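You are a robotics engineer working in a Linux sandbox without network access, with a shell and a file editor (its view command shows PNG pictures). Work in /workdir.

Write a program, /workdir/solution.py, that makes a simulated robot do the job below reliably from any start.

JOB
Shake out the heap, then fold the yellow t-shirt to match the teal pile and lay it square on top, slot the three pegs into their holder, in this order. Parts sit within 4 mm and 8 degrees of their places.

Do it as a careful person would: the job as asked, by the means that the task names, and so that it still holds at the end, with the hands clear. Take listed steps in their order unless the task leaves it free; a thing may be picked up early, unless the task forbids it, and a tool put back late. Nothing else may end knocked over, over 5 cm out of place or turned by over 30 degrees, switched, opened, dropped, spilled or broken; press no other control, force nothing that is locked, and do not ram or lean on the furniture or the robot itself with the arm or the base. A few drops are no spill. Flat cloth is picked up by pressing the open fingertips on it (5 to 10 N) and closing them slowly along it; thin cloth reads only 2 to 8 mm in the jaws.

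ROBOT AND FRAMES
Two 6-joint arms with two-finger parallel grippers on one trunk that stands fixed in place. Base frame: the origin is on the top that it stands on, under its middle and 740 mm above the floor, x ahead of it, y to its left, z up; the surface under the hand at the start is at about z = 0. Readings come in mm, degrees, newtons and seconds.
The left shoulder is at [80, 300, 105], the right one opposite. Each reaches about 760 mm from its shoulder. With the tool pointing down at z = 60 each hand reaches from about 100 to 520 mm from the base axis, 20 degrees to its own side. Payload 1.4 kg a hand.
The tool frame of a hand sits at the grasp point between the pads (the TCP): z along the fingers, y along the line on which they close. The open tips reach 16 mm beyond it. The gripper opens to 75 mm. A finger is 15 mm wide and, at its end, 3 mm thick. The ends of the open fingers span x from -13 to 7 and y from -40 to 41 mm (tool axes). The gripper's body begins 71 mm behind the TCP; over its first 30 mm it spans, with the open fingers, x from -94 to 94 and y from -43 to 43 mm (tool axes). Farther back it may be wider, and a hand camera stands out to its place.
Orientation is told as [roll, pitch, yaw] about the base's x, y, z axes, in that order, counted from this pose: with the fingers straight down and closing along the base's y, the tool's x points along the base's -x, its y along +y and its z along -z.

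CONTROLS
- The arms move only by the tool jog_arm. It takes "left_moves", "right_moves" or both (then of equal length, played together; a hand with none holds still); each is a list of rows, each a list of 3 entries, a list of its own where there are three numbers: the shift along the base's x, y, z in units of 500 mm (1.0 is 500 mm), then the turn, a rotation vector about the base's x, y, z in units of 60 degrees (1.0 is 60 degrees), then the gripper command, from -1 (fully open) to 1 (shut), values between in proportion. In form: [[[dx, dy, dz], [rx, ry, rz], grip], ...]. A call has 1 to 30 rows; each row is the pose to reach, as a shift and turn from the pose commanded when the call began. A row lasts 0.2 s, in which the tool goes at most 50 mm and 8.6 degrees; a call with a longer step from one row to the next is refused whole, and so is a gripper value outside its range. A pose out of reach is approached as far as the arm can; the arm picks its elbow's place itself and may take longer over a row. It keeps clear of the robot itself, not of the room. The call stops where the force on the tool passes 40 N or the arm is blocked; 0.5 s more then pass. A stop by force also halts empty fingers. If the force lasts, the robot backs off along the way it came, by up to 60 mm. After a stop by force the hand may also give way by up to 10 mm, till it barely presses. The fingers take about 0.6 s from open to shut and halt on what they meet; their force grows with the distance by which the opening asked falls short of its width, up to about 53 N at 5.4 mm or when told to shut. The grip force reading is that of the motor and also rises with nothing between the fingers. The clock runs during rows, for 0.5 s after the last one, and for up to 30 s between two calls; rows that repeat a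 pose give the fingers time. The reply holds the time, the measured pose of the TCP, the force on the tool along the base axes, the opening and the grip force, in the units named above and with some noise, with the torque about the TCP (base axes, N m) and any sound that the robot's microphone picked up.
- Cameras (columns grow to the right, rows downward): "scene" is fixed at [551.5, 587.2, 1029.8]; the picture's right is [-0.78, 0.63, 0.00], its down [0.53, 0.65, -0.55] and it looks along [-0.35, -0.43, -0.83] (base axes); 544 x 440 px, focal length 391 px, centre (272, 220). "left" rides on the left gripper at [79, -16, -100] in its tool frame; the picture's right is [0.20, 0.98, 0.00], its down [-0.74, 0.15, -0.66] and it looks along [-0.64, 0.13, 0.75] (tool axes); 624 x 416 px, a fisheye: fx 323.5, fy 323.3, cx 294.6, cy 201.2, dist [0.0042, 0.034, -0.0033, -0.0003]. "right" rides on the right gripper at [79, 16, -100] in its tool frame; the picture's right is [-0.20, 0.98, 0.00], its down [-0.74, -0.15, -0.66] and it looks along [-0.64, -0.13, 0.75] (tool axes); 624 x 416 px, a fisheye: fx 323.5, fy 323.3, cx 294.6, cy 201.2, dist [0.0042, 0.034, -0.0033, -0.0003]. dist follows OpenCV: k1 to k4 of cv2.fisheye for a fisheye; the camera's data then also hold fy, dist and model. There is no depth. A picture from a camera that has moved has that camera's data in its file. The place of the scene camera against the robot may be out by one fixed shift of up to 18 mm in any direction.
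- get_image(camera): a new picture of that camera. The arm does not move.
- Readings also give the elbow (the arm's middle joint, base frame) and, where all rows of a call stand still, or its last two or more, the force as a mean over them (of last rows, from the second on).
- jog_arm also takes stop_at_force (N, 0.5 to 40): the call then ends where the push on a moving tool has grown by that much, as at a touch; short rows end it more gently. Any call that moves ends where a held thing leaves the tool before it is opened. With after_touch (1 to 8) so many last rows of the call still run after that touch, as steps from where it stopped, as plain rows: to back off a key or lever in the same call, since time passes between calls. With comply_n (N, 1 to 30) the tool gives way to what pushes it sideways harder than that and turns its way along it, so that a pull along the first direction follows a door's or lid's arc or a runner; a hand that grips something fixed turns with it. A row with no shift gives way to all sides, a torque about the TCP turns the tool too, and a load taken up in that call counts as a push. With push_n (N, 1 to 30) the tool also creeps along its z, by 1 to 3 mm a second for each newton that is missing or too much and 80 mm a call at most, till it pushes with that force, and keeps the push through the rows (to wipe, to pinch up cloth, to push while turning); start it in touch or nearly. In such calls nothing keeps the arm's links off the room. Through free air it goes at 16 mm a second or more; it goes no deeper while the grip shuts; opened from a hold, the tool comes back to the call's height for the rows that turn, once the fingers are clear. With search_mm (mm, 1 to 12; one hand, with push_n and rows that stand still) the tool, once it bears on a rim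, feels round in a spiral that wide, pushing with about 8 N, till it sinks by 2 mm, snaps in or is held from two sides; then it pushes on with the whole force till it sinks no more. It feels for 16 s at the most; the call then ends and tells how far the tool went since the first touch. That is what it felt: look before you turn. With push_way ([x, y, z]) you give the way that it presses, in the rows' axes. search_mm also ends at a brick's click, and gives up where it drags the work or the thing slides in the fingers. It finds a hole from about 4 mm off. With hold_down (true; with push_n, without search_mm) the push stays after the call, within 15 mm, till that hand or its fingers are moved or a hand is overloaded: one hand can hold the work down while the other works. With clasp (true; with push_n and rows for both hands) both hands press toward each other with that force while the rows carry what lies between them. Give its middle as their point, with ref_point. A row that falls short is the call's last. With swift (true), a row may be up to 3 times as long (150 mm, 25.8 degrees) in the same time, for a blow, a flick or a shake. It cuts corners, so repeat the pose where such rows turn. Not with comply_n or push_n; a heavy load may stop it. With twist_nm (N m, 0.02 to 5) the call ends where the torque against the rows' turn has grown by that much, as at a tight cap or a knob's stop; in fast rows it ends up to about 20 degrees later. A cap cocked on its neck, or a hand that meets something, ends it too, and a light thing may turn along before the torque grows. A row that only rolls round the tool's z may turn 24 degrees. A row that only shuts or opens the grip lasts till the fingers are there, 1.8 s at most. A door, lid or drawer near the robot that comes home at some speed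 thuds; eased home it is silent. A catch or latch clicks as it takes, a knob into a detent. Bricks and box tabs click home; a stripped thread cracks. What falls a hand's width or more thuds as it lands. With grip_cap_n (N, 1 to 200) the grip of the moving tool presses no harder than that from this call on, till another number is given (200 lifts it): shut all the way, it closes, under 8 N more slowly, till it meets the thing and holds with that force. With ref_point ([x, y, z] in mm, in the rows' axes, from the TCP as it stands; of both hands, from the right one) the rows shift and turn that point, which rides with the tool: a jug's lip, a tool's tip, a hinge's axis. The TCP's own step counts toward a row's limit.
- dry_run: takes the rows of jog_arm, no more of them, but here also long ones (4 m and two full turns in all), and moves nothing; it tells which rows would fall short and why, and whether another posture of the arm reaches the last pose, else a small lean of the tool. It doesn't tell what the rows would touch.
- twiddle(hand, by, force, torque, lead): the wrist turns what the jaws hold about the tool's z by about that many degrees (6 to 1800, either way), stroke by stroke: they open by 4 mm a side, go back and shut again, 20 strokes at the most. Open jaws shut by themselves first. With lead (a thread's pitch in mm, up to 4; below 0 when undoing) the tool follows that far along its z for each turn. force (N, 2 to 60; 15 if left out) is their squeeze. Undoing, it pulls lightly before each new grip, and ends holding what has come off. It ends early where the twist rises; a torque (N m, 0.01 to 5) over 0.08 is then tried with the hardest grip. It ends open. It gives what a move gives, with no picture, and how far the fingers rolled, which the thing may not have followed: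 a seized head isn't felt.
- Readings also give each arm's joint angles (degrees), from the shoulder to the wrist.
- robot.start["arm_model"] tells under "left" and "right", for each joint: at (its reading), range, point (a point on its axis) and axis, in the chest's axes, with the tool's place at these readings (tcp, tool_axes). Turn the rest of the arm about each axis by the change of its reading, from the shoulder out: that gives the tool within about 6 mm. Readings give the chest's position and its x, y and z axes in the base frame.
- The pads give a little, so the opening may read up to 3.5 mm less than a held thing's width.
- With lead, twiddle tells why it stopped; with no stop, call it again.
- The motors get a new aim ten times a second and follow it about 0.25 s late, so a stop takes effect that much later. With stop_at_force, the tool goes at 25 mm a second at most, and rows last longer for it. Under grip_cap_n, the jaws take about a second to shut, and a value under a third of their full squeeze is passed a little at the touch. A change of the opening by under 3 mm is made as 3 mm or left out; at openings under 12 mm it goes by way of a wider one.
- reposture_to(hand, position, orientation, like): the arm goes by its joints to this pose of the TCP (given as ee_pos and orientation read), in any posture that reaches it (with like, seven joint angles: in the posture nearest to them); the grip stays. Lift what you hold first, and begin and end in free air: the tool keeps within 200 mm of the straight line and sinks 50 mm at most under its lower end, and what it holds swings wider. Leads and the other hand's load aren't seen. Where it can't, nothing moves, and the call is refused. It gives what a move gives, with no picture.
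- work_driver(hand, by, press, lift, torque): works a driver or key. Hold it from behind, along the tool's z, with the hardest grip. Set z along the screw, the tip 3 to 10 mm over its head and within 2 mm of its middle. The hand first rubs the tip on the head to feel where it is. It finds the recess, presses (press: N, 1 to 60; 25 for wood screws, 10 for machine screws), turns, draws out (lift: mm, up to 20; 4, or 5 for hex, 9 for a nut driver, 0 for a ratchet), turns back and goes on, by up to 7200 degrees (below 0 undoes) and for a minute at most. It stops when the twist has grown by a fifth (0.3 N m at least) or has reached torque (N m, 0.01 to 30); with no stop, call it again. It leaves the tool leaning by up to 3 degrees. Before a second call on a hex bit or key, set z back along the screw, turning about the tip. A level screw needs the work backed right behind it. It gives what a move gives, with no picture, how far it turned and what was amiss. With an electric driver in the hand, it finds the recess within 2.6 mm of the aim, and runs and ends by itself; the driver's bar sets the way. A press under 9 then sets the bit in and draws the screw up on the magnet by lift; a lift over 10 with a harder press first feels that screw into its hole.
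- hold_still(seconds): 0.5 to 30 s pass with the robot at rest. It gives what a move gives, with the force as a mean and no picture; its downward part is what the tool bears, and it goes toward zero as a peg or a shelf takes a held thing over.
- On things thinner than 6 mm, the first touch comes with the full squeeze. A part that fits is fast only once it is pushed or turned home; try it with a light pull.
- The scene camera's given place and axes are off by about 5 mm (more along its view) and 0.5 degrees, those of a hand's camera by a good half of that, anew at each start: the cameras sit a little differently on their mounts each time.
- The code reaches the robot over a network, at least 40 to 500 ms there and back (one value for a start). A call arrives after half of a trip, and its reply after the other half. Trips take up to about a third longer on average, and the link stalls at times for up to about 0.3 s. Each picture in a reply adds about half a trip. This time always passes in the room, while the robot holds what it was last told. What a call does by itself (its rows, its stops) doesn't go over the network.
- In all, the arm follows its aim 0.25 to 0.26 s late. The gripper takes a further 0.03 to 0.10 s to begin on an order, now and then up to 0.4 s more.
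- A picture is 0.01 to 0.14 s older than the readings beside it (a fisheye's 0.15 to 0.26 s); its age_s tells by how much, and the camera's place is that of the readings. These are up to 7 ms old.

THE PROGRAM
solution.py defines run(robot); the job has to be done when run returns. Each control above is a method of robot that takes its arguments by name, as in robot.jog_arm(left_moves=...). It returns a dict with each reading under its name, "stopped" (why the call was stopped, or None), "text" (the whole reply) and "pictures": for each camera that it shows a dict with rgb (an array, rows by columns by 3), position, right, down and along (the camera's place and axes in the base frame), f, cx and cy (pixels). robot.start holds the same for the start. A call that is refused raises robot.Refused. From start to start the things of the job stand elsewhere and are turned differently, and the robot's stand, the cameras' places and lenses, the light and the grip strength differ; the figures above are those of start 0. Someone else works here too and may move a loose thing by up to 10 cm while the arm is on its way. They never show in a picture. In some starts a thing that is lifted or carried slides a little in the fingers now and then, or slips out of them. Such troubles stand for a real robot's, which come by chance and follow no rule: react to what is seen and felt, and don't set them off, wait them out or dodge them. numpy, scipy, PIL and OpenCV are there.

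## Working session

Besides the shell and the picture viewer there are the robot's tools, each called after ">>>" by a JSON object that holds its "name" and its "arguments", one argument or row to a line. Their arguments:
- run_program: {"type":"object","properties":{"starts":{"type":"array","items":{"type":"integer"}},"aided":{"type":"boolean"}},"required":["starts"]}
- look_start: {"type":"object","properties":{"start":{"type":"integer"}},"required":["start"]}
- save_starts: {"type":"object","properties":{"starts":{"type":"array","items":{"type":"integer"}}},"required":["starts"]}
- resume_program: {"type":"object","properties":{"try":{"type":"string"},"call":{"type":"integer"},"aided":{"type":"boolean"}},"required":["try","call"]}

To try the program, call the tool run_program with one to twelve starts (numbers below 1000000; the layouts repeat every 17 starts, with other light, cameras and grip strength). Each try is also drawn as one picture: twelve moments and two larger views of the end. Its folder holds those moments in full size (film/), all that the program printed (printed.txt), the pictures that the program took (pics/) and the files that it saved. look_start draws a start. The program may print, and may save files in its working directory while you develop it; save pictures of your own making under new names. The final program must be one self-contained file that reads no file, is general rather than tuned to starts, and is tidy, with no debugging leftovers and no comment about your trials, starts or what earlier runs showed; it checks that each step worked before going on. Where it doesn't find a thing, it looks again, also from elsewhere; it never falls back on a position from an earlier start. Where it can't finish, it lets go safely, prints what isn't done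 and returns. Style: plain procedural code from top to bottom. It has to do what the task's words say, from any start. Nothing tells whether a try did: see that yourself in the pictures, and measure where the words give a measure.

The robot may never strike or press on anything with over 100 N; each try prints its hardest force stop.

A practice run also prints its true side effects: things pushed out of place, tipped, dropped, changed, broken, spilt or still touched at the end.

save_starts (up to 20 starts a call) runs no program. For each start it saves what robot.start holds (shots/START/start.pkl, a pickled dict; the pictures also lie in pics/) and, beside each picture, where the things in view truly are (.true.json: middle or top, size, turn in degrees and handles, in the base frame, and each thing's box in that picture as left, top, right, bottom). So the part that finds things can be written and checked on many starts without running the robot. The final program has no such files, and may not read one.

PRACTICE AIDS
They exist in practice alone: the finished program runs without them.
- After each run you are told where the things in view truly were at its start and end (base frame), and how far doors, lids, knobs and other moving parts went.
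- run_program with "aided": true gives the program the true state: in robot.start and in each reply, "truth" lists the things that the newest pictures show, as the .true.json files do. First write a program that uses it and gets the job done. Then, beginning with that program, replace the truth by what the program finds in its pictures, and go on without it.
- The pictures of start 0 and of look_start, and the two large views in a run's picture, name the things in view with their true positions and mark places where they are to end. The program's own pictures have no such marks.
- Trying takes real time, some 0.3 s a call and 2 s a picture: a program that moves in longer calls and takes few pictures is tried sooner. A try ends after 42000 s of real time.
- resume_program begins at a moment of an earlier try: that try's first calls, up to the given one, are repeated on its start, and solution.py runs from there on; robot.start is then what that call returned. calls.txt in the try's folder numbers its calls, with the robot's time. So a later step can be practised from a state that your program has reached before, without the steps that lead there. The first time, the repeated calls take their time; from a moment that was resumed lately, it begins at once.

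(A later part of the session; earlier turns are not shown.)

```bash
cd /workdir; cat src/d_shirt.py
```

```text
# ---------------------------------------------------------------- shaking out

FULL_LENGTH = 405  # a shirt that measures less from its hem has its top fallen over
SLEEVES = 242  # how far the spread sleeves end from the shirt's middle


def choose_lane(pile):
    """The shirt is laid out straight ahead, or askew by as much as keeps its sleeve off the things on the right."""
    picture = look_down("right", np.array([440, pile[1] + 90, 0]), 300)
    found = [points for colour in (green, red) for points in patches(picture, colour, (490, -300), (60, 250), 2, (10,))
             if len(points) > 120]
    state["skew"] = np.clip((np.concatenate(found + [[[0, -400]]])[:, 1].max() + 275) / 7.4, 0, 13)
    log('  skew', state['skew'], [f[:, 1].max() for f in found if len(f)])  #dbg


def lane(distance):
    """The point of the shirt's middle line that lies this far from the hem."""
    return np.array([152, 1.5 * state["skew"]]) + distance * heading(state["skew"])


def reach(hand, p):
    return np.linalg.norm(p - BASE[hand])


def see_heap(centre):
    """The heap's footprint as the left hand sees it from above, across the dark creases in it."""
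    for _ in range(2):
        picture = look_down("left", at(centre, 0), 390, beside=True)
        points = footprint(picture, creased_yellow, centre, 320, 1.5, (1, 6))
        if len(points) < 2000:
            raise Setback("the shirt is not where it was seen")
        centre, hull = box_of(points)[0], cv2.convexHull(np.float32(points)).reshape(1, -1, 2)
        log('  heap', centre.round(), 'eye', picture['position'].round(), angle(np.subtract(*sorted(farthest_pair(points), key=lambda p: -p[1]))).round(), in_view(picture, "left", centre + 1.06 * (hull - centre), 1).mean().round(2))  #dbg
        if in_view(picture, "left", centre + 1.06 * (hull - centre), 1).all():
            break
    return points


def side_edge(points, side):
    """How unlike a hem the shirt's left (1) or right (-1) edge is, and the far and the near end of that edge.

    A hem is straight, and the cloth beside it is creased, but not along it as a sleeve's seams are.
    """
    far = tip_of(points, unit([0.6, side]))
    near = tip_of(nearby(points, far, 350), unit([-1, 0.4 * side]))
    misfit, edge = abs(np.linalg.norm(near - far) - 290), unit(near - far)
    s, t = (points - far) @ edge, (points - far) @ left_of(edge) * side
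    bulges = [t[abs(s - level) < 4].min() for level in np.linspace(0.1, 0.9, 15) * np.linalg.norm(near - far)]
    centre = points.mean(0)
    places, cloth = grid(centre, 330, 2), morph(raster(points, centre, 330, 2), cv2.MORPH_ERODE, 9)
    shade = np.log(top_view(state["scene"], places, 5)[..., :2].sum(-1) + 20)
    fine, coarse = [cv2.GaussianBlur(shade, (0, 0), blur) for blur in (1, 2.5)]
    outward = (places[..., 1] - centre[1]) * side * cloth
    creases, seams = abs(fine - coarse)[outward > 0], abs(np.gradient(fine, axis=1))[outward > outward.max() / 4]
    signs = np.log([np.abs(bulges).mean() + misfit / 20, creases.mean(), seams.mean()])
    return signs @ [2.2, -6, 3.6] + misfit / 50, far, near


def heap_spots(points, way):
    """Where to pinch the shirt: at the "ends" of its outline that lie farthest apart; at the corners of its "hem",
    the straighter of its side edges after it has hung askew; "across" from the near one of these corners
    to the far end of the other side; or at its "cuffs", when it lies in the lane."""
    ends, inward = sorted(farthest_pair(points), key=lambda p: -p[1]), 0
    if way in ("hem", "hem again", "across"):
        (_, far, near), (_, opposite, _) = sorted((side_edge(points, side) for side in (1, -1)), key=lambda e: e[0])
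        ends = (opposite if way == "across" else far), near
        ends = min(ends, ends[::-1], key=lambda both: max(map(reach, HANDS, both)))
        inward = unit(points.mean(0) - np.mean(ends, 0)) * (way != "across")
    if way == "cuffs":
        ends = [tip_of(points, heading(state["skew"] + SIDE[h] * 75)) for h in HANDS]
    return {h: spot(points, p, unit(other - p) + inward, 27, -AHEAD) for h, p, other in zip(HANDS, ends, ends[::-1])}


def take_heap(points, way):
    """Pinch the shirt with both hands. An end that is out of reach is dragged nearer first."""
    for _ in range(4):
        if np.linalg.norm(np.subtract(*farthest_pair(points))) < 320 or not state["shaken"]:
            points = see_heap(box_of(points)[0])
        spots = heap_spots(points, way)
        far = max(HANDS, key=lambda h: reach(h, spots[h]["seen"]))
        end = spots[far]["seen"]
        if reach(far, end) < 585:
            return take(spots, above=160)
        if way != "ends":
            break
        hand = min(HANDS, key=lambda h: reach(h, end))
        take({hand: spots[far]}, above=160)
        p, R = pose(hand)
        goal = p[:2] + unit(BASE[far] - end) * (reach(far, end) - 545)
        carry([{hand: (at(q, z), R)} for q, z in ((p, 22), (goal, 22), (goal, 12))])
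        let_go({hand: -spots[far]["inward"] * 22})
        points = see_shirt()
    raise Setback("the shirt is out of reach")


def shake_and_lay(farthest):
    """Hang the shirt between the hands, pull it taut, shake it and draw it flat onto the table, up to
    the `farthest` x; gives how far apart the hands have come."""
    def hands(x, z):
        return {h: (np.array([x, 8 * state["skew"] + SIDE[h] * half, z]), tool(0)) for h in HANDS}

    care = (0.2, 1, 0.2)
    half = max(span() / 2, 125)
    carry([shifted(HANDS, UP * 130), hands(380, 430)], care)
    excess = 0
    while half < 240:
        before, step = span() / 2, min(35 if half < 180 else 25, 249 - half)
        half = before + step
        carry([hands(380, 430)], care)
        excess += max(0, half - span() / 2)
        half = span() / 2
        log('span', span(), 'tension', tension(), 'excess', excess)  #dbg
        if half - before < step * 0.6 or tension() > 7:
            break
    taut, half = 2 * half, half - min(excess, 25) - 3
    jerk = np.array([60, 0, -40])
    play({h: [(p + jerk * k, R, 0) for k in (0, 1, 0, 1, 0)]
          for h, (p, R) in planned([hands(380, 430)], care)[-1].items()}, swift=True)
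    carry([hands(222, 360)], care, rest=1)
    end = farthest if half > 215 else 505
    carry([hands(x, z) for x, z in ((247, 330), (318, 251), (end - 114, 134), (end - 28, 45), (end, 16))], care)
    let_go({h: np.array([6.0, SIDE[h] * 22]) for h in HANDS}, 24)
    return taut


def shake(points, way):
    """Shake the shirt as held in this way. How far the hands come apart tells what they held: the cuffs or
    opposite corners, the corners of one side, or those of the hem.

    Gives the direction from the hem to the collar, if the shirt can have fallen open, and the way to hold it next.
    """
    take_heap(points, way)
    taut = shake_and_lay(530 if state["shaken"] and way != "cuffs" else 548)
    state["shaken"] = True
    expected = AHEAD * (1 if taut > 415 or way == "cuffs" else 0 if taut > 365 else -1)
    log('  SHAKEN', way, round(taut))  #dbg
    longest, next_way = {"hem": (370, "hem again"), "hem again": (370, "across")}.get(way, (440, "hem"))
    return expected, next_way if taut > longest else "ends"


def hem_corner(points, hem, along, side):
    near = nearby(points, hem + side * 150 + along * 10, 50)
    return corner_of(np.vstack([near, hem + side * 130 + along * 30]), side, -along)


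def between_corners(points, hem, along):
    """Middle of the hem and direction toward the collar, by the corners near a rough guess of the two."""
    left, right = [hem_corner(points, hem, along, side * left_of(along)) for side in (1, -1)]
    log('  hem', ((left + right) / 2).round(), angle(along).round(), angle(-left_of(left - right)).round(1), 'width', np.linalg.norm(left - right).round(), 'length', ((points - hem) @ along).max().round())  #dbg
    return (left + right) / 2, -left_of(unit(left - right))


def find_hem(points, expected):
    """Middle of the hem and direction toward the collar, where the outline of the lower body fits best;
    and whether the shirt lies open there in the expected direction."""
    s, t = np.mgrid[-28:124:4, -188:192:4]
    depth = np.minimum(s, 160 - abs(t))
    weight = np.where(depth > 8, 0.2 + (depth < 36), 0) - 1.0 * (depth < -8)
    weight *= 1 + 3 * np.exp(-np.hypot(s, 160 - abs(t)) / 40)
    centre, found = points.mean(0), []
    for along in map(heading, range(0, 360, 4)):
        fits = cv2.matchTemplate(np.float32(raster(points, centre, 340, 4, along)), np.float32(weight), cv2.TM_CCORR)
        row, column = np.unravel_index(fits.argmax(), fits.shape)
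        hem = centre + along * (4 * row + 28 - 340) + left_of(along) * (4 * column + 188 - 340)
        found.append((fits.max() / weight[weight > 0].sum() + 0.05 * (along @ expected > 0.94), hem, along))
    fit, hem, along = max(found, key=lambda f: f[0])
    hem, along = between_corners(points, hem, along)
    log('  fit', round(float(fit), 2))  #dbg
    return hem, along, fit > 0.95 and along @ expected > 0.9


def sides_of(points, hem, along):
    """Distances from the hem, and how far to the left of its middle the shirt's two sides lie at each."""
    s, t = (points - hem) @ along, (points - hem) @ left_of(along)
    levels = np.arange(25, 210, 25)
    return levels, np.array([np.percentile(np.append(t[abs(s - level) < 6], 0), [0.5, 99.5]) for level in levels])


def far_hem(points, along):
    """Like `find_hem`, for a shirt that was drawn away from the robot by its hem: straight sides lead there."""
    hem = np.array([np.percentile(points[:, 0], 99.5), points[:, 1].mean()])
    levels, sides = sides_of(points, hem, along)
    slopes, ends = np.polyfit(levels, sides, 1)
    crooked = abs(sides - np.outer(levels, slopes) - ends).max()
    hem, along = between_corners(points, hem + left_of(along) * ends.mean(), along)
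    log('  far hem', crooked.round(), np.ptp(sides[:3], axis=1).mean().round())  #dbg
    return hem, along, crooked < 14 and 215 < np.ptp(sides[:3], axis=1).mean() < 321 and along[0] < -0.9


def middle_line(points, hem, along):
    """Hem, direction and width of a shirt that lies open, by its two sides."""
    levels, sides = sides_of(points, hem, along)
    slope, aside = np.polyfit(levels, sides.mean(1), 1)
    return hem + left_of(along) * aside, unit(along + left_of(along) * slope), np.percentile(np.ptp(sides, axis=1), 30)


def lies_flat(points, hem, along, lenient):
    """Whether the shirt lies in the lane and shows its full length and, unless `lenient`, its width and sleeves."""
    hem, along, width = middle_line(points, hem, along)
    s, t = (points - hem) @ along, (points - hem) @ left_of(along)
    filled = 4 * ((abs(t) < 120) & (s > 200) & (s < 380)).sum() / (240 * 180)
    sleeves = np.array([t[s > 265].max(initial=0), -t[s > 265].min(initial=0)])
    log('  flat?', hem.round(), angle(along).round(1), 'width', width.round(), 'length', s.max().round(), 'filled', filled.round(2), 'sleeves', sleeves.round())  #dbg
    in_lane = np.linalg.norm(hem - lane(0)) < 80 and along @ heading(state["skew"]) > 0.975 and s.max() > FULL_LENGTH
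    spread = 426 < s.max() < 470 and filled > 0.97 and width > 298 and sleeves.min() > 168 and sleeves.sum() > 372
    return in_lane and (spread or lenient)


def front_is_up(hem, along, length):
    """The front collar shows at the top of a shirt whose front is up, or on the flap that has fallen over
    the back of one that does not lie at full length."""
    centre, full = hem + along * (length - 85), length > FULL_LENGTH
    picture = look_down("left", at(centre, 0), 260)
    score = neckline(picture, "left", centre, (50 if full else 65, 50), along if full else -along, 8)[0]
    log('  neckline', round(float(score), 2), 'full', full)  #dbg
    return score > 1.1 if full else score < 0.9


def take_hem(points, hem, along, yaw, camera, slants=(0, 0)):
    """Pinch the hem at its corners, with the pair of hands facing `yaw`."""
    side = left_of(along) * np.sign(along @ heading(yaw))
    take({h: edge_spot(points, hem_corner(points, hem, along, SIDE[h] * side), -along, SIDE[h] * side,
                       23 - slant / 2, 25, slant, camera) for h, slant in zip(HANDS, slants)})


def hoist(goal, yaw):
    """Stations that lift the shirt from the table to hang over a goal."""
    return [pair(midpoint() + (goal - midpoint()) * share, z, facing() + (yaw - facing()) * turned)
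            for share, turned, z in ((0.03, 0, 120), (0.2, 0.2, 260), (0.5, 0.6, 390), (1, 1, 425))]


def lay_in_lane(points, hem, along, yaw):
    """Hang the shirt by its hem and draw it flat onto the table, hem toward the robot."""
    skew = state["skew"]
    take_hem(points, hem, along, yaw, None if abs(yaw) < 45 else -AHEAD)
    carry(hoist(lane(435), skew), rest=2)
    path = ((435, 370), (352, 300), (228, 195), (112, 90), (46, 32), (21, 10))
    carry([pair(lane(s), z, skew) for s, z in path], step=40)
    let_go({h: -26 * heading(skew - SIDE[h] * 11) for h in HANDS})


def lay_crosswise(points, hem, along, yaw):
    """Lay the shirt with its hem along the middle, where either hand reaches either corner.

    The right hand takes its corner from the side if that lies too near its shoulder.
    """
    slant = 20 if reach("right", hem - 160 * left_of(heading(yaw))) > 222 else 90
    take_hem(points, hem, along, yaw, heading(yaw + 90 + slant / 2), (0, slant))
    path = ((380, 130, 410, 35), (360, 220, 340, 60), (325, 200, 230, 80), (310, 110, 90, 90), (310, 45, 12, 90))
    carry(hoist(np.array([380, 60]), 10) + [pair((x, y), z, turned) for x, y, z, turned in path])
    let_go({"left": 26 * heading(-101), "right": 26 * heading(slant - 99)})


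def hem_yaws(hem, along):
    """The ways in which the pair of hands can face to take the hem's corners."""
    corners = [hem + side * 135 * left_of(along) for side in (1, -1)]
    return [yaw for yaw, taken in ((angle(along), corners), (angle(-along), corners[::-1]))
            if abs(yaw) < 112 and all(135 < reach(h, p) < 590 for h, p in zip(HANDS, taken))]


def lay(points, hem, along, front_up):
    """Lay the open shirt by its hem, in the lane with its back up or as a step toward that.

    Gives the direction from the hem to the collar, the way to hold it for a shake, and whether its front is up.
    """
    yaws = hem_yaws(hem, along)
    right_way = [yaw for yaw in yaws if (along @ heading(yaw) < 0) == front_up]
    if right_way or abs(yaws[0]) > 45:
        lay_in_lane(points, hem, along, (right_way + yaws)[0])
        return heading(state["skew"]), "cuffs", not right_way
    lay_crosswise(points, hem, along, yaws[0])
    return left_of(AHEAD), "ends", True


def shake_out():
    """Shake the shirt and lay it by its hem until it lies flat in the lane with its back up."""
    expected, way, front_up, rounds, failures = np.zeros(2), "ends", None, 0, 0
    while failures < 3:
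        points = see_shirt()
        try:
            hem, along, is_open = (far_hem if expected[0] < -0.5 else find_hem)(points, expected)
            length = ((points - hem) @ along).max()
            if is_open and (length > FULL_LENGTH or front_up is None):
                front_up = front_is_up(hem, along, length)
            laid = way == "cuffs" and not front_up
            rounds += laid
            if laid and is_open and lies_flat(points, hem, along, rounds > 2 or time_left() < 90):
                return middle_line(points, hem, along)[:2]
            if time_left() < 0:
                break
            if is_open and not laid and hem_yaws(hem, along):
                log('  WAY lay')  #dbg
                expected, way, front_up = lay(points, hem, along, front_up)
            else:
                log('  WAY', way)  #dbg
                front_up = front_up if way == "cuffs" else None
                expected, way = shake(points, way)
            failures = 0
        except TROUBLE as trouble:
            print("Trying again, as", trouble)
            log('SETBACK', repr(trouble))  #dbg
            put_down()
            expected, way, front_up, failures = expected * (not failures), "ends", None, failures + 1
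    raise Setback("the shirt does not come to lie flat")


# ---------------------------------------------------------------- folding

def mirrored(hand, line, out, z):
    """Where the cloth in a hand comes to lie when it is folded about the line through a point."""
    p = pose(hand)[0][:2]
    return at(p - 2 * out * ((p - line) @ out), z)


def fold_side(points, hem, along, hand, widths):
    """Fold the side and sleeve that lie toward this hand onto the shirt's back, `widths` from its middle
    at the chest and at the hem. The other hand takes the hem's corner first and leans out of the way."""
    out, other, s = SIDE[hand] * left_of(along), OTHER[hand], (points - hem) @ along
    cuff = tip_of(points[(s > 265) & (s < 385)], out)
    park()
    take({other: edge_spot(points, hem_corner(points, hem, along, out), out, -along, 30, 22, 0, -AHEAD)})
    carry([{other: (pose(other)[0] + UP * 8, follow(other, np.eye(3), out * 35))}])
    take({hand: spot(points, cuff, -out, 22, -AHEAD)}, 10)
    slack = max(0, SLEEVES - (cuff - hem) @ out) / 8  # a bunched sleeve stretches as it is folded over
    log('  cuff', ((cuff - hem) @ along).round(), ((cuff - hem) @ out).round())  #dbg
    goals = {hand: mirrored(hand, hem + out * (widths[0] - slack), out, 17),
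             other: mirrored(other, hem + out * widths[1], out, 15)}
    fold(goals, out, 0.75, 40, 22)


def edges(points, hem, along, hand):
    """How far the side toward this hand lies from the shirt's middle, at the chest and at the hem."""
    s, t = (points - hem) @ along, SIDE[hand] * (points - hem) @ left_of(along)
    found = np.array([np.percentile(np.append(t[abs(s - level) < 35], 0), 99.5) for level in (325, 45)])
    log('  edges', hand, [round(np.percentile(np.append(t[abs(s - level) < 15], 0), 99.5)) for level in (20, 60, 130, 200, 270, 330, 385)])  #dbg
    return found


def fold_sides(hem, along, width):
    """Fold the shirt to a strip of this width that tapers toward the hem, so that the shoulders will cover that.
    The second side makes up for what the first has come out too narrow."""
    points = see_shirt()
    hem, along, _ = middle_line(points, *find_hem(points, along)[:2])
    widths = np.array([width, width - 6]) / 2
    for hand, roll in zip(HANDS, ((13, 12), (2, -1))):
        fold_side(points, hem, along, hand, widths + roll)
        points = sharpened(see_shirt(14))
        found = edges(points, hem, along, hand)
        if abs(found - widths).max() > 32:
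            raise Setback("a side of the shirt did not fold over as it should")
        widths += 0.8 * np.maximum(0, widths + 3 - found)
    edges(points, hem, along, 'left')  #dbg
    return points, along


def fold_in_half(points, along):
    """Lay the shoulders on the hem; gives the footprint of the folded shirt and its picture."""
    left, s = left_of(along), points @ along
    corners = {h: corner_of(points[s > s.max() - 90], SIDE[h] * left, along) for h in HANDS}
    take({h: edge_spot(points, corners[h], SIDE[h] * left, along, 14, 30, 35, -AHEAD) for h in HANDS}, 12, 12, least=2)
    line = along * (np.mean(list(corners.values()), 0) @ along + np.percentile(s, 1) - 38) / 2
    sides = np.percentile(points[s < s.min() + 100] @ left, [1, 99])
    aside = 0.8 * (sides.mean() - midpoint() @ left)
    log('  half', 'aside', aside.round(), 'span', span().round(), 'length', np.ptp(s).round(), 'line', (line @ along - s.min()).round())  #dbg
    fold({h: mirrored(h, line, along, 24) + at(left * aside, 0) for h in HANDS}, along, 0.38, 20, 28)
    return see_folded(yellow, box_of(see_shirt(30))[0], 14)


# ---------------------------------------------------------------- the pile

LET_GO_AT = PILE_TOP + 17
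FROM_FOLD = 62  # how far from its fold the folded shirt is held
LONGEST, SHORTEST = 782, 166  # how far from their axes the arms reach with the shirt hanging from them


def see_pile():
    """Find the teal pile's footprint; gives its middle, axis, length and width."""
    for radius in (200, 300):
        park((300, -400), radius)
        points = footprint(look("scene"), teal, (300, -400), 330, 2, (12, PILE_TOP))
        if len(points) > 6000:
            state["pile"] = see_folded(teal, box_of(points)[0], PILE_TOP - 12)[0]
            log('  pile hand', *[np.round(v, 2) for v in box_of(state['pile'])])  #dbg
            return box_of(state["pile"])
    raise Setback("the teal pile is not in sight")


def within_reach(places):
    """The nearest places for both hands, as far apart as before, that the arms can take."""
    x, y = (places["right"] - at(BASE["right"], 0))[:2]
    shift = np.array([max(0, np.sqrt(max(0, SHORTEST ** 2 - y ** 2)) - x), 0, 0])
    x, y, z = places["left"] + shift - at(BASE["left"], 105)
    longest = 20 + np.sqrt((LONGEST - 20) ** 2 - z ** 2)
    shift[1] = max(0, -y - np.sqrt(longest ** 2 - x ** 2))
    return {h: p + shift for h, p in places.items()}


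def side_spot(points, along, hand):
    """On the folded shirt's side, a little way from its fold; deeper where a sleeve peeks out."""
    out, s = SIDE[hand] * left_of(along), points @ along
    corner = corner_of(points[s > s.max() - 80], out, along)
    place = corner - along * FROM_FOLD
    peeking = np.percentile(points[abs(s - place @ along) < 10] @ out, 99) - corner @ out
    log('  peeking', hand, peeking.round())  #dbg
    return spot(points, place + out * peeking, -out, 34 + np.clip(peeking - 6, 0, 20), -AHEAD)


def take_packet(points, along):
    """Pinch the folded shirt's sides and lift it a little. A hand that holds only its upper half takes it anew."""
    spots = {h: side_spot(points, along, h) for h in HANDS}
    for attempt in range(3):
        for hand in spots:
            take({hand: spots[hand]}, 26, 15, least=4.3)
        carry([shifted(HANDS, UP * 45)], step=20, rest=1)
        spots = {h: dict(state["grip"][h], depth=state["grip"][h]["depth"] + 7)
                 for h in HANDS if reading(h, "grip_width") < 4.35}
        log('  TRIAL', [reading(h, 'grip_width') for h in HANDS])  #dbg
        if not spots or attempt == 2:
            return
        carry([{h: (at(pose(h)[0], 10), pose(h)[1]) for h in HANDS}], step=20)
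        let_go({h: -s["inward"] * 30 for h, s in spots.items()})


def stack(points, along):
    """Lift the folded shirt near its fold and draw it onto the pile, collar first.

    The left hand holds it from the side, so that it reaches the pile, and rolls with it.
    """
    middle, along, length, _ = box_of(points, along)
    left, end = left_of(along), points[(points - middle) @ along > length / 2 - 80]
    centre, axis, pile_length, _ = see_pile()
    take_packet(points, along)
    starts = {h: pose(h)[0][:2] for h in HANDS}
    meant = np.mean([corner_of(end, side * left, along) for side in (1, -1)], 0) - along * FROM_FOLD
    off = 0.42 * (midpoint() - meant)  # for the greater part the shirt has shifted along with the fingers
    ahead, aside = pile_length / 2 - FROM_FOLD + 1 + off @ along, 1 + off @ left
    ends = {h: centre + axis * (ahead + farther) + left_of(axis) * (aside + SIDE[h] * (span() / 2 + 2))
            for h, farther in zip(HANDS, (12, 1))}
    hang = pile_length / 2 + ahead - 8
    log('  stack', {h: (starts[h].round(), ends[h].round(), reading(h, 'grip_width')) for h in HANDS}, 'span', span().round(), 'hang', round(hang), 'aside', aside.round(), 'off', off.round(), 'pile', round(pile_length))  #dbg

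    def station(share, shift, z, roll=30, lean=75):
        """A share of the way to the pile, with the held end tipped up by so many degrees."""
        places = within_reach({h: at(starts[h] + (ends[h] - starts[h]) * share + shift, z + 4 * (h == "left") * share)
                               for h in HANDS})
        swing = turn(UP, share * (angle(axis) - angle(along)))
        leans = {"left": -left * lean, "right": state["grip"]["right"]["inward"] * 25}
        return {h: (places[h], follow(h, swing @ turn(at(left, 0), -min(roll, most)), leans[h]))
                for h, most in zip(HANDS, (30, 25))}

    high, behind = PILE_TOP + hang + 25, left_of(axis) * 10 - axis * hang
    carry([station(share, -along * hang * back, z, lean=lean) for share, back, z, lean in
           ((0, 0.26, hang * 0.6, 45), (0, 0.43, hang + 15, 50), (0.1, 0.26, high, 55))], step=30)
    carry([station(0.7, -axis * 60, high), station(1, behind * 0.82, high)], step=30, rest=2)
    look('scene')  #dbg
    path = ((0.81, 0.865, 30), (0.51, 0.58, 30), (0.22, 0.23, 30), (0.05, 0.045, 18), (0, 0, 0))
    carry([station(1, behind * back, LET_GO_AT + (hang - 17) * z, roll) for back, z, roll in path],
          floor=PILE_TOP - 25, step=26)
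    let_go({"left": -unit(pose("left")[1][:2, 2]) * 36}, 18)
    if np.linalg.norm(pose("right")[0][:2] - ends["right"]) > 8:
        carry([{"right": (at(ends["right"], LET_GO_AT), pose("right")[1])}], step=15)
    let_go({"right": -state["grip"]["right"]["inward"] * 36}, 18)
    fly({"left": (np.array([330, 150, 150]), tool(0, (12, 0)))}, 150)


def fold_fault(points, picture, z):
    """How far a folded shirt is from the size and square shape of the pile, with its collar in the middle on top;
    up to 1 passes as neat. Loose cloth looks a little larger than the pressed pile."""
    middle, axis, length, width = box_of(points)
    larger = np.subtract((length, width), box_of(state["pile"])[2:])
    shown, collar = neckline(picture, "right", middle - axis * (length / 2 - 65), (35, 50), -axis, z)
    log('  FOLD', middle.round(), angle(axis).round(1), length.round(), width.round(), 'larger', larger.round(), 'out', outline_of(points, middle, axis)[1].round(), 'fill', (4 * len(points) / length / width).round(2), 'collar', round(float(shown), 2), ((collar - middle) @ left_of(axis)).round())  #dbg
    return max(*abs(larger - 9) / 20, *outline_of(points, middle, axis)[1] / 15,
               (0.9 - 4 * len(points) / length / width) / 0.075,
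               abs((collar - middle) @ left_of(axis)) / 34, 1.4 * (shown < 0.7))


def stack_fault():
    """Likewise for the shirt on the pile, whose edges it is to follow."""
    centre, axis = box_of(state["pile"])[:2]
    points, picture = see_folded(deep_yellow, centre, PILE_TOP + 8)
    edges = outline_of(points, centre, axis)[0]
    beyond = edges - outline_of(state["pile"], centre, axis)[0]
    uncovered = [outline_of(part, centre, axis)[0] - edges
                 for part in patches(picture, teal, centre, 170, 2, (PILE_TOP - 12,)) if len(part) > 500]
    log('  STACK', 'beyond', beyond.round(), 'turn', (angle(box_of(points, axis)[1]) - angle(axis)).round(), 'teal', np.round(uncovered))  #dbg
    return max(fold_fault(points, picture, PILE_TOP + 12), *abs(beyond - 5) / 19, *np.ravel(uncovered) / 20,
               abs(angle(box_of(points, axis)[1]) - angle(axis)) / 8)


def undo():
    """Pinch the upper layers in the middle of the shirt, wherever it lies, and let it fall open."""
    park((300, -200), 330)
    scene = look("scene")
    points = footprint(scene, yellow, (350, -100), (300, 720), 2, (10,))
    if len(points) < 2000:
        raise Setback("the yellow shirt is not in sight")
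    floor = PILE_TOP * (np.linalg.norm(points.mean(0) - state["pile"].mean(0)) < 170)
    points = footprint(scene, yellow, (350, -100), (300, 720), 2, (floor + 10,))
    centre = min(points, key=lambda p: np.linalg.norm(p - points.mean(0)))
    hand = min(HANDS, key=lambda h: reach(h, centre))
    take({hand: spot(None, centre, SIDE[hand] * left_of(AHEAD), 22, -AHEAD, floor + 10)}, 20, 0, 170)
    draw_out(hand)
```

```bash
cd /workdir; cat src/b_see.py; cat src/f_job.py
```

```text
# ---------------------------------------------------------------- seeing

def look(camera):
    """A new picture, with the camera's pose corrected for the errors known so far."""
    reply = state["robot"].get_image(camera=camera)
    picture = reply["pictures"][camera]
    eye, effects = np.array(picture["position"], float), np.eye(6)
    if camera in HANDS:
        p, R = read_pose(camera)
        effects = np.vstack([twists(camera, p, R, eye), np.kron(np.eye(2), R.T)])
    twist = state["errors"][camera] @ effects
    axes = {name: turn_by(twist[3:]) @ picture[name] for name in ("right", "down", "along")}
    picture = dict(picture, position=eye + twist[:3], effects=effects, **axes)
    keep(camera, reply, picture)  #dbg
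    return picture


def project(picture, points):
    axes = np.array([picture["right"], picture["down"], picture["along"]], float)
    q = (points - picture["position"]) @ axes.T
    if "dist" in picture:
        r = np.hypot(q[..., 0], q[..., 1]) + 1e-9
        theta = np.arctan2(r, q[..., 2])
        scale = theta * np.polyval(list(picture["dist"])[::-1] + [1], theta ** 2) / r
    else:
        scale = 1 / np.maximum(q[..., 2], 1)
    return (picture["cx"] + picture["f"] * q[..., 0] * scale,
            picture["cy"] + picture.get("fy", picture["f"]) * q[..., 1] * scale)


def grid(centre, half, step, along=AHEAD):
    """Places on the table, row by row along `along`; `half` is the half length and half width."""
    s, t = np.meshgrid(*[np.arange(-v, v + step / 2, step) for v in np.broadcast_to(half, 2)], indexing="ij")
    return np.asarray(centre[:2], float) + s[..., None] * along + t[..., None] * left_of(along)


def sample(picture, points):
    """The picture's colours at a grid of points; black where it does not show them."""
    u, v = project(picture, points)
    smooth = cv2.GaussianBlur(np.asarray(picture["rgb"], np.float32), (0, 0), 0.6)
    return cv2.remap(smooth, u.astype(np.float32), v.astype(np.float32), cv2.INTER_LINEAR)


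def top_view(picture, places, z):
    return sample(picture, np.dstack([places, np.full(places.shape[:2], float(z))]))


def disc(pixels):
    return cv2.getStructuringElement(cv2.MORPH_ELLIPSE, (int(pixels) | 1, int(pixels) | 1))


def morph(mask, operation, pixels):
    return cv2.morphologyEx(mask.astype(np.uint8), operation, disc(pixels)) > 0


def yellowness(view):
    r, g, b = view[..., 0], view[..., 1], view[..., 2]
    return np.where(r > g - 12, (g - b - 0.7 * (r - g)) / (g + 60), 0)


def yellow(view, step, least=0.11):
    """Yellow cloth, with the narrow highlights on it that the camera shows as white."""
    cloth = yellowness(view) > np.where(view[..., 2] < view[..., 1] / 2, 0.11, least)
    white = (view[..., :2].min(-1) > 246) & ~cloth
    narrow = white & ~morph(morph(white, cv2.MORPH_OPEN, 24 / step), cv2.MORPH_DILATE, 16 / step)
    return cloth | (narrow & morph(cloth, cv2.MORPH_DILATE, 20 / step))


def deep_yellow(view, step):
    """The same, without the pale wood of the board under the pile."""
    return yellow(view, step, 0.165)


def creased_yellow(view, step):
    return morph(yellow(view, step), cv2.MORPH_CLOSE, 12 / step)


def teal(view, step):
    r, g, b = view[..., 0], view[..., 1], view[..., 2]
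    return (g - r > 0.13 * (g + 40)) & (b - r > 0.72 * (g - r))


def pieces(mask, places, weight=1.0):
    """The places of each connected part of a mask, holes included; the weightiest comes first."""
    step = np.linalg.norm(places[0, 1] - places[0, 0])
    mask, weight, found = morph(mask, cv2.MORPH_OPEN, 4 / step), np.broadcast_to(weight, mask.shape), []
    for outline in cv2.findContours(mask.astype(np.uint8), cv2.RETR_EXTERNAL, cv2.CHAIN_APPROX_NONE)[0]:
        if cv2.contourArea(outline) * step ** 2 > 120:
            found.append(cv2.drawContours(np.zeros(mask.shape, np.uint8), [outline], -1, 1, -1) > 0)
    return [places[inside] for inside in sorted(found, key=lambda inside: -weight[inside].sum())]


def patches(picture, colour, centre, half, step, heights):
    """Points of the table under each thing of a colour that fills these heights; the largest comes first."""
    places = grid(centre, half, step)
    views = [top_view(picture, places, z) for z in heights]
    weight = np.clip(yellowness(views[0]) - 0.15, 0.001, 0.1) if colour is yellow else 1.0
    return pieces(np.all([colour(view, step) for view in views], 0), places, weight)


def in_view(picture, hand, places, z):
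    """Which places a hand's picture shows, clear of its own fingers."""
    p, R = pose(hand)
    free = np.zeros(np.shape(picture["rgb"]), np.float32)
    free[2:-90, 2:-2] = 1
    for side in (1, -1):
        corners = [(x, side * (reading(hand, "grip_width") / 2 + y), depth) for depth, width, thickness in
                   ((2, 10, 5), (-35, 15, 12), (-75, 22, 28)) for x in (-width, width) for y in (-4, thickness)]
        pixels = np.column_stack(project(picture, p + np.array(corners) @ R.T)).astype(np.int32)
        cv2.fillConvexPoly(free, cv2.convexHull(pixels), (0, 0, 0))
    return top_view(dict(picture, rgb=free), places, z)[..., 0] > 0.99


def raster(points, centre, half, step, along=AHEAD):
    """Which cells of a grid hold points."""
    mask = np.zeros(grid(centre, half, step).shape[:2], bool)
    cells = np.int32(np.floor(((points - centre[:2]) @ np.column_stack([along, left_of(along)]) + half) / step + 0.51))
    cells = cells[((cells >= 0) & (cells < mask.shape)).all(1)]
    mask[cells[:, 0], cells[:, 1]] = True
    return mask


def offset(picture, hand, colour, heights, outline, p, guess):
    """By how much a hand's picture shows a known outline shifted around p, and how well the two agree then."""
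    step, half, reach = 2.5, 100, 45
    places = grid(p + guess, half, step)
    seen = np.all([colour(top_view(picture, places, z), step) for z in heights], 0)
    weight = np.exp(-((places - p - guess) ** 2).sum(-1) / 2 / 55 ** 2)
    weight *= np.all([in_view(picture, hand, places, z) for z in heights], 0)
    known = raster(outline, p, half + reach, step)
    agreed = cv2.matchTemplate(np.float32(2 * known - 1), np.float32((2 * seen - 1) * weight), cv2.TM_CCORR)
    agreed /= weight.sum() + 1
    shifts = -grid((0, 0), reach, step)
    best = np.unravel_index((agreed - (shifts ** 2).sum(-1) / 150 ** 2).argmax(), agreed.shape)
    return guess + shifts[best], agreed[best] * ((seen * weight).sum() > 0.015 * weight.sum())


def footprint(*search):
    return (patches(*search) + [np.zeros((0, 2))])[0]


def nearby(points, p, radius):
    return points[np.linalg.norm(points - p[:2], axis=1) < radius]


def tip_of(points, out):
    reach = points @ out
    return points[reach > reach.max() - 3].mean(0)


def corner_of(points, side, end):
    """Where a thing's side and end meet; `side` and `end` point outward, at right angles."""
    p = tip_of(points, unit(side + end))
    for _ in range(2):
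        back, inward = (p - points) @ end, (p - points) @ side
        along_side = points[(back > 12) & (back < 36)]
        along_end = points[(inward > 6) & (inward < 32)]
        if min(len(along_side), len(along_end)) < 10:
            break
        p = side * np.percentile(along_side @ side, 99) + end * np.percentile(along_end @ end, 99)
    return p


def farthest_pair(points):
    hull = cv2.convexHull(points.astype(np.float32))[:, 0].astype(float)
    apart = np.linalg.norm(hull[:, None] - hull, axis=-1)
    return hull[list(np.unravel_index(apart.argmax(), apart.shape))]


def box_of(points, toward=AHEAD):
    """Middle, axis (the one nearest to `toward`), length and width of the tightest box."""
    centre, _, degrees = cv2.minAreaRect(points.astype(np.float32))
    axis = max((heading(degrees + k) for k in (0, 90, 180, 270)), key=lambda d: d @ toward)
    return np.array(centre), axis, np.ptp(points @ axis), np.ptp(points @ left_of(axis))


def see_shirt(thick=6):
    """The shirt's footprint in the scene camera, with the arms out of the way."""
    park()
    state["scene"] = look("scene")
    points = footprint(state["scene"], yellow, (350, 60), (300, 560), 2, (thick / 2,))
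    if len(points) < 2000:
        raise Setback("the yellow shirt is not in sight")
    return points


def camera_mount(hand):
    """Where the hand's camera sits, and its axes (right, down, along) as rows, in the tool frame."""
    picture, (p, R) = state["readings"]["pictures"][hand], read_pose(hand)
    return R.T @ (picture["position"] - p), np.array([picture[name] for name in ("right", "down", "along")]) @ R


def look_down(hand, target, height, roll=0, beside=False):
    """A picture from as nearly straight above `target` as the hand's camera gets, with the wrist rolled
    by about so many degrees. The target shows between the open fingers, or beside the nearly shut ones."""
    mount, axes = state["mount"][hand]
    sight, out = unit(([0.7, -0.18, 1] if beside else [0, -0.15, 1]) @ axes), unit(target[:2] - BASE[hand])
    other = balls(OTHER[hand], joints(OTHER[hand], *pose(OTHER[hand])))
    options = []
    for back, aside in product(range(-80, 400, 40), (0, -60, 60)):
        eye = target + at(left_of(out) * aside - out * back, height)
        R = turn(target - eye, np.arange(0, 360, 10)) @ Rot.align_vectors([unit(target - eye)], [sight])[0].as_matrix()
        p = eye - R @ mount
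        q = joints(hand, p, R)
        cost = np.hypot(back, aside) + 0.3 * abs(q[:, 5] - roll) + 10 * strain(hand, q, other, 60)
        options.append((cost.min(), p[cost.argmin()], R[cost.argmin()]))
    _, p, R = min(options, key=lambda o: o[0])
    fly({hand: (p, R)}, above=min(170, p[2]), opening=13 if beside else 75)
    go(shifted([hand], 0))
    return look(hand)


def sharpened(points):
    """The shirt's footprint from the scene camera, corrected wherever the right hand's camera sees it from above."""
    centre, z = box_of(points)[0], 8
    picture = look_down("right", at(centre, z), 330)
    places, rough = grid(centre, 280, 2), raster(points, centre, 280, 2)
    close = yellow(top_view(picture, places, z), 2) & morph(rough, cv2.MORPH_DILATE, 41)
    found = pieces(np.where(in_view(picture, "right", places, z), close, rough), places)
    if not found or len(found[0]) < 0.6 * len(points):
        raise Setback("the cloth is not where it was seen")
    return found[0]


def see_folded(colour, centre, z):
    """The footprint of a folded shirt as the right hand sees it from high above, and that picture."""
    picture = look_down("right", at(centre, z), 400, beside=True)
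    points = footprint(picture, colour, centre, 200, 2, (z,))
    if len(points) < 5000:
        raise Setback("the cloth is not where it was seen")
    return points, picture


def outline_of(points, centre, axis):
    """How far a folded shirt's edges lie from a centre, ahead along the axis, left, behind and right;
    and by how much anything sticks out beyond each."""
    edges, tips = [], []
    for out in (axis, left_of(axis), -axis, -left_of(axis)):
        s, bands = (points - centre) @ out, np.round((points - centre) @ left_of(out) / 8)
        profile = [s[bands == band].max() for band in np.unique(bands)]
        edges.append(np.percentile(profile, 65))
        tips.append(max(profile))
    return np.array(edges), np.subtract(tips, edges)


def neckline(picture, hand, centre, half, opening, z):
    """How clearly a hand's picture shows the front collar's arc, open toward `opening`, and where."""
    places = grid(centre, np.add(half, 70), 1, opening)
    view = top_view(picture, places, z)
    cloth = morph(yellow(view, 1) & in_view(picture, hand, places, z), cv2.MORPH_ERODE, 9)
    shade = np.log(view[..., 1] + view[..., 2] + 20)
    s, t = np.mgrid[-12:13, -12:13]
    scores = []
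    for depth in (42, 54, 66):
        lines = []
        for u in np.linspace(-0.9, 0.9, 11):
            normal = unit([1, -2 * u * depth / 55])
            across, along = (s * normal[0] + t * normal[1]) / 1.3, (s * normal[1] - t * normal[0]) / 4.5
            kernel = (across ** 2 - 1) * np.exp(-(across ** 2 + along ** 2) / 2)
            dark = cv2.dilate(cv2.filter2D(shade, -1, kernel - kernel.mean()) * cloth, disc(7))
            lines.append(np.roll(dark, (-round(depth * u * u), -round(55 * u)), (0, 1))[70:-70, 70:-70])
        scores.append(np.percentile(lines, 25, axis=0))
    score = np.max(scores, 0)
    return score.max(), places[70:-70, 70:-70][np.unravel_index(score.argmax(), score.shape)]


# ---------------------------------------------------------------- calibrating

EDGE_HEIGHT = 4  # of the outline of a flat shirt
# Views of the flat shirt: aim (from the hem, and toward the hand's side), the camera's height, the wrist's roll.
VIEWS = ((30, 110, 190, -70), (30, -110, 210, 70), (380, 110, 190, 70), (380, -110, 190, -70),
         (200, 0, 330, 0), (60, 0, 230, 0))


def on_table(eye, sights):
    return eye + sights * (EDGE_HEIGHT - eye[2]) / sights[:, 2:]


def shirt_edge(picture, hand, centre):
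    """Lines of sight to the shirt's outline in a hand's picture."""
    places = grid(centre, 330, 1.5)
    cloth = raster(footprint(picture, yellow, centre, 330, 1.5, (EDGE_HEIGHT,)), centre, 330, 1.5)
    edge = morph(cloth, cv2.MORPH_GRADIENT, 3) & morph(in_view(picture, hand, places, EDGE_HEIGHT), cv2.MORPH_ERODE, 9)
    sights = np.column_stack([places[edge], np.full(edge.sum(), EDGE_HEIGHT)])[::9] - picture["position"]
    return sights[-sights[:, 2] > 0.5 * np.linalg.norm(sights, axis=1)]


def fit_errors(outline, eye, views):
    """Further errors of the arms and cameras with which the hands' views of the shirt's edge fall on its outline
    as the scene camera shows it from `eye`, and the median distance that is left."""
    centre = outline.mean(0)
    inside = np.uint8(raster(outline, centre, 400, 2))
    distance = cv2.distanceTransform(1 - inside, cv2.DIST_L2, 0) - cv2.distanceTransform(inside, cv2.DIST_L2, 0)
    distance = 2 * cv2.GaussianBlur(np.float64(distance - 0.5 * np.sign(distance)), (0, 0), 1.5)

    def errors_of(x):
        return {name: part * ERRORS[name][1] for name, part in zip(ERRORS, np.split(x[1:], [13, 26]))}

    def distances(x):
        errors, places = errors_of(x), []
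        for hand, picture, sights in views:
            twist = errors[hand] @ picture["effects"]
            places.append(on_table(picture["position"] + twist[:3], sights @ turn_by(twist[3:]).T))
        seen = on_table(eye, (np.vstack(places) - eye - errors["scene"][:3]) @ turn_by(errors["scene"][3:]))
        return map_coordinates(distance, (seen[:, :2] - centre + 400).T / 2, order=1, mode="nearest") - 3 * x[0]

    x = np.zeros(33)
    for limit in (40, 12, 5):
        x = least_squares(lambda x: np.append(limit * np.tanh(distances(x) / limit) / 7, x), x, max_nfev=15).x
    log('  calibrated', 'grow', (3 * x[0]).round(1), 'left', np.percentile(abs(distances(x)), [50, 80, 95]).round(1), len(distances(x)))  #dbg
    return errors_of(x), np.median(abs(distances(x)))


def calibrate(hem, along):
    """Find the errors of the arms and cameras from views of the flat shirt's corners in many postures."""
    park()
    scene, views = look("scene"), []
    outline = footprint(scene, yellow, hem + along * 200, 400, 2, (EDGE_HEIGHT,))
    for hand in HANDS:
        for s, t, height, roll in VIEWS:
            target = hem + along * s + left_of(along) * t * SIDE[hand]
            picture = look_down(hand, at(target, 0), height, roll * SIDE[hand])
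            views.append((hand, picture, shirt_edge(picture, hand, hem + along * 200)))
        park()
    errors, left = fit_errors(outline, scene["position"], views)
    if left > 4:
        raise Setback("the cameras do not agree on where the shirt lies")
    state.update(errors={name: state["errors"][name] + errors[name] for name in errors}, calibrated=True)
    log('  errors', {k: v.round(1).tolist() for k, v in state['errors'].items()})  #dbg


# ---------------------------------------------------------------- the job

ATTEMPTS = 5
NEAT = 1.15  # the fault up to which the shirt stays on the pile
ANEW = 230  # seconds that it takes to get a folded shirt flat again


def fold_and_stack(width):
    """One attempt at the shirt, from the heap to the pile."""
    hem, along = shake_out()
    if not state["calibrated"]:
        calibrate(hem, along)
    points, along = fold_sides(hem, along, width)
    points, picture = fold_in_half(points, along)
    if fold_fault(points, picture, 18) > 1.4 * NEAT and time_left() > ANEW:
        raise Setback("the fold does not match the pile")
    stack(points, along)
    fault = stack_fault()
    log('  FAULT', round(fault, 2))  #dbg
    if fault > NEAT:
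        raise Setback("the shirt does not lie neatly on the pile")


def do_shirt():
    """Fold the shirt onto the pile, and begin anew where that has not come out neat."""
    centre, _, _, width = see_pile()
    for attempt in range(1, ATTEMPTS + 1):
        try:
            if attempt > 1:
                undo()
            choose_lane(centre)
            return fold_and_stack(width - 17)
        except TROUBLE as trouble:
            log('FAILED', repr(trouble))  #dbg
            put_down()
            if attempt == ATTEMPTS or time_left() < ANEW:
                raise
            print("Beginning anew, as", trouble)


def run(robot):
    state.update(robot=robot, readings=robot.start, opening={h: 75 for h in HANDS}, grip={}, skew=0,
                 shaken=False, calibrated=False, errors={name: usual for name, (usual, _) in ERRORS.items()})
    state["mount"] = {h: camera_mount(h) for h in HANDS}
    for name, step in (("the shirt", do_shirt), ("the pegs", slot_pegs)):
        try:
            step()
            print("Done:", name)
        except TROUBLE as trouble:
            print("Not done:", name, "-", trouble)
    park()
```

```bash
cd /workdir; python dev/stk3.py /tmp/a.png runs/040_start1*; for d in runs/040_start1*; do echo $d $(tail -1 $d/calls.txt | cut -c1-80) $(wc -l < $d/calls.txt) $(ls $d/pics | wc -l) $(stat -c %y $d/pics | cut -c12-19); done
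```

```text
105 #200 pile 214x175 shirt 226x198 beyond [ 13.   3. -12.  13.] out [ 2.  7. 16.  2.] turn 1 fill 0.87 collar 1.4 -26 FAULT 1.04
106 #188 pile 220x181 shirt 235x198 beyond [12. -0. -2. 10.] out [ 1.  8. 11.  2.] turn -1 fill 0.83 collar 2.2 -3 FAULT 0.91
107 #200 pile 217x177 shirt 231x199 beyond [ 7. 12.  6.  5.] out [1. 2. 7. 4.] turn -1 fill 0.88 collar 1.2 2 FAULT 0.64
108 #195 pile 217x178 shirt 214x180 beyond [-5.  5.  2. -4.] out [1. 2. 7. 2.] turn 3 fill 0.92 collar 1.7 0 FAULT 0.62
109 #211 pile 218x179 shirt 224x196 beyond [ 11.  -4. -13.  -1.] out [ 2.  4. 12. 22.] turn 3 fill 0.81 collar 3.4 -4 FAULT 1.44
109 #457 pile 218x179 shirt 206x183 beyond [-10.   4.  -6.  -9.] out [ 4.  4.  8. 10.] turn 3 fill 0.85 collar 2.2 7 FAULT 1.07
110 #231 pile 219x181 shirt 226x194 beyond [ 2. 12.  5. -9.] out [ 2.  2.  8. 10.] turn -4 fill 0.88 collar 2.0 0 FAULT 0.74
111 #203 pile 224x182 shirt 234x193 beyond [11.  0. -1.  6.] out [2. 3. 7. 5.] turn 0 fill 0.89 collar 2.5 -1 FAULT 0.45
112 #196 pile 216x178 shirt 224x188 beyond [ 1.  9.  5. -0.] out [ 0.  2. 10.  4.] turn 1 fill 0.92 collar 2.2 -10 FAULT 0.67
113 #222 pile 221x180 shirt 223x198 beyond [ 17.   8. -20.  -4.] out [ 3. 12. 11.  3.] turn 4 fill 0.85 collar 2.4 -26 FAULT 1.32
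113 #448 pile 221x180 shirt 229x211 beyond [ 8. 15. -2.  9.] out [ 3. 10.  8.  1.] turn 3 fill 0.89 collar 2.8 -2 FAULT 1.11
114 #200 pile 219x181 shirt 229x181 beyond [ 0. -3.  4. -4.] out [ 2.  2. 11.  8.] turn 1 fill 0.88 collar 1.8 22 FAULT 0.74
115 #186 pile 216x175 shirt 215x166 beyond [  0.   2.  -4. -16.] out [2. 5. 8. 1.] turn -2 fill 0.90 collar 1.4 10 FAULT 1.11
116 #239 pile 220x178 shirt 228x194 beyond [ 2. -1.  1. -3.] out [ 1.  8. 10. 14.] turn 0 fill 0.85 collar 2.0 -6 FAULT 0.93
runs/040_start105 251 404.7 s jog_arm 251 130 22:40:27
runs/040_start106 380 651.0 s jog_arm 380 172 22:47:27
runs/040_start107 283 467.9 s jog_arm 283 142 22:43:31
runs/040_start108 280 408.1 s jog_arm 280 142 22:38:46
runs/040_start109 507 898.8 s jog_arm 507 252 23:54:10
runs/040_start110 290 495.4 s jog_arm 290 152 22:46:24
runs/040_start111 259 388.8 s jog_arm 259 136 22:38:31
runs/040_start112 259 421.8 s jog_arm 259 136 22:38:34
runs/040_start113 495 841.5 s jog_arm 495 254 23:48:20
runs/040_start114 272 469.7 s jog_arm 272 142 22:39:16
runs/040_start115 266 483.8 s jog_arm 266 136 22:40:35
runs/040_start116 293 436.1 s jog_arm 293 152 22:42:09
```

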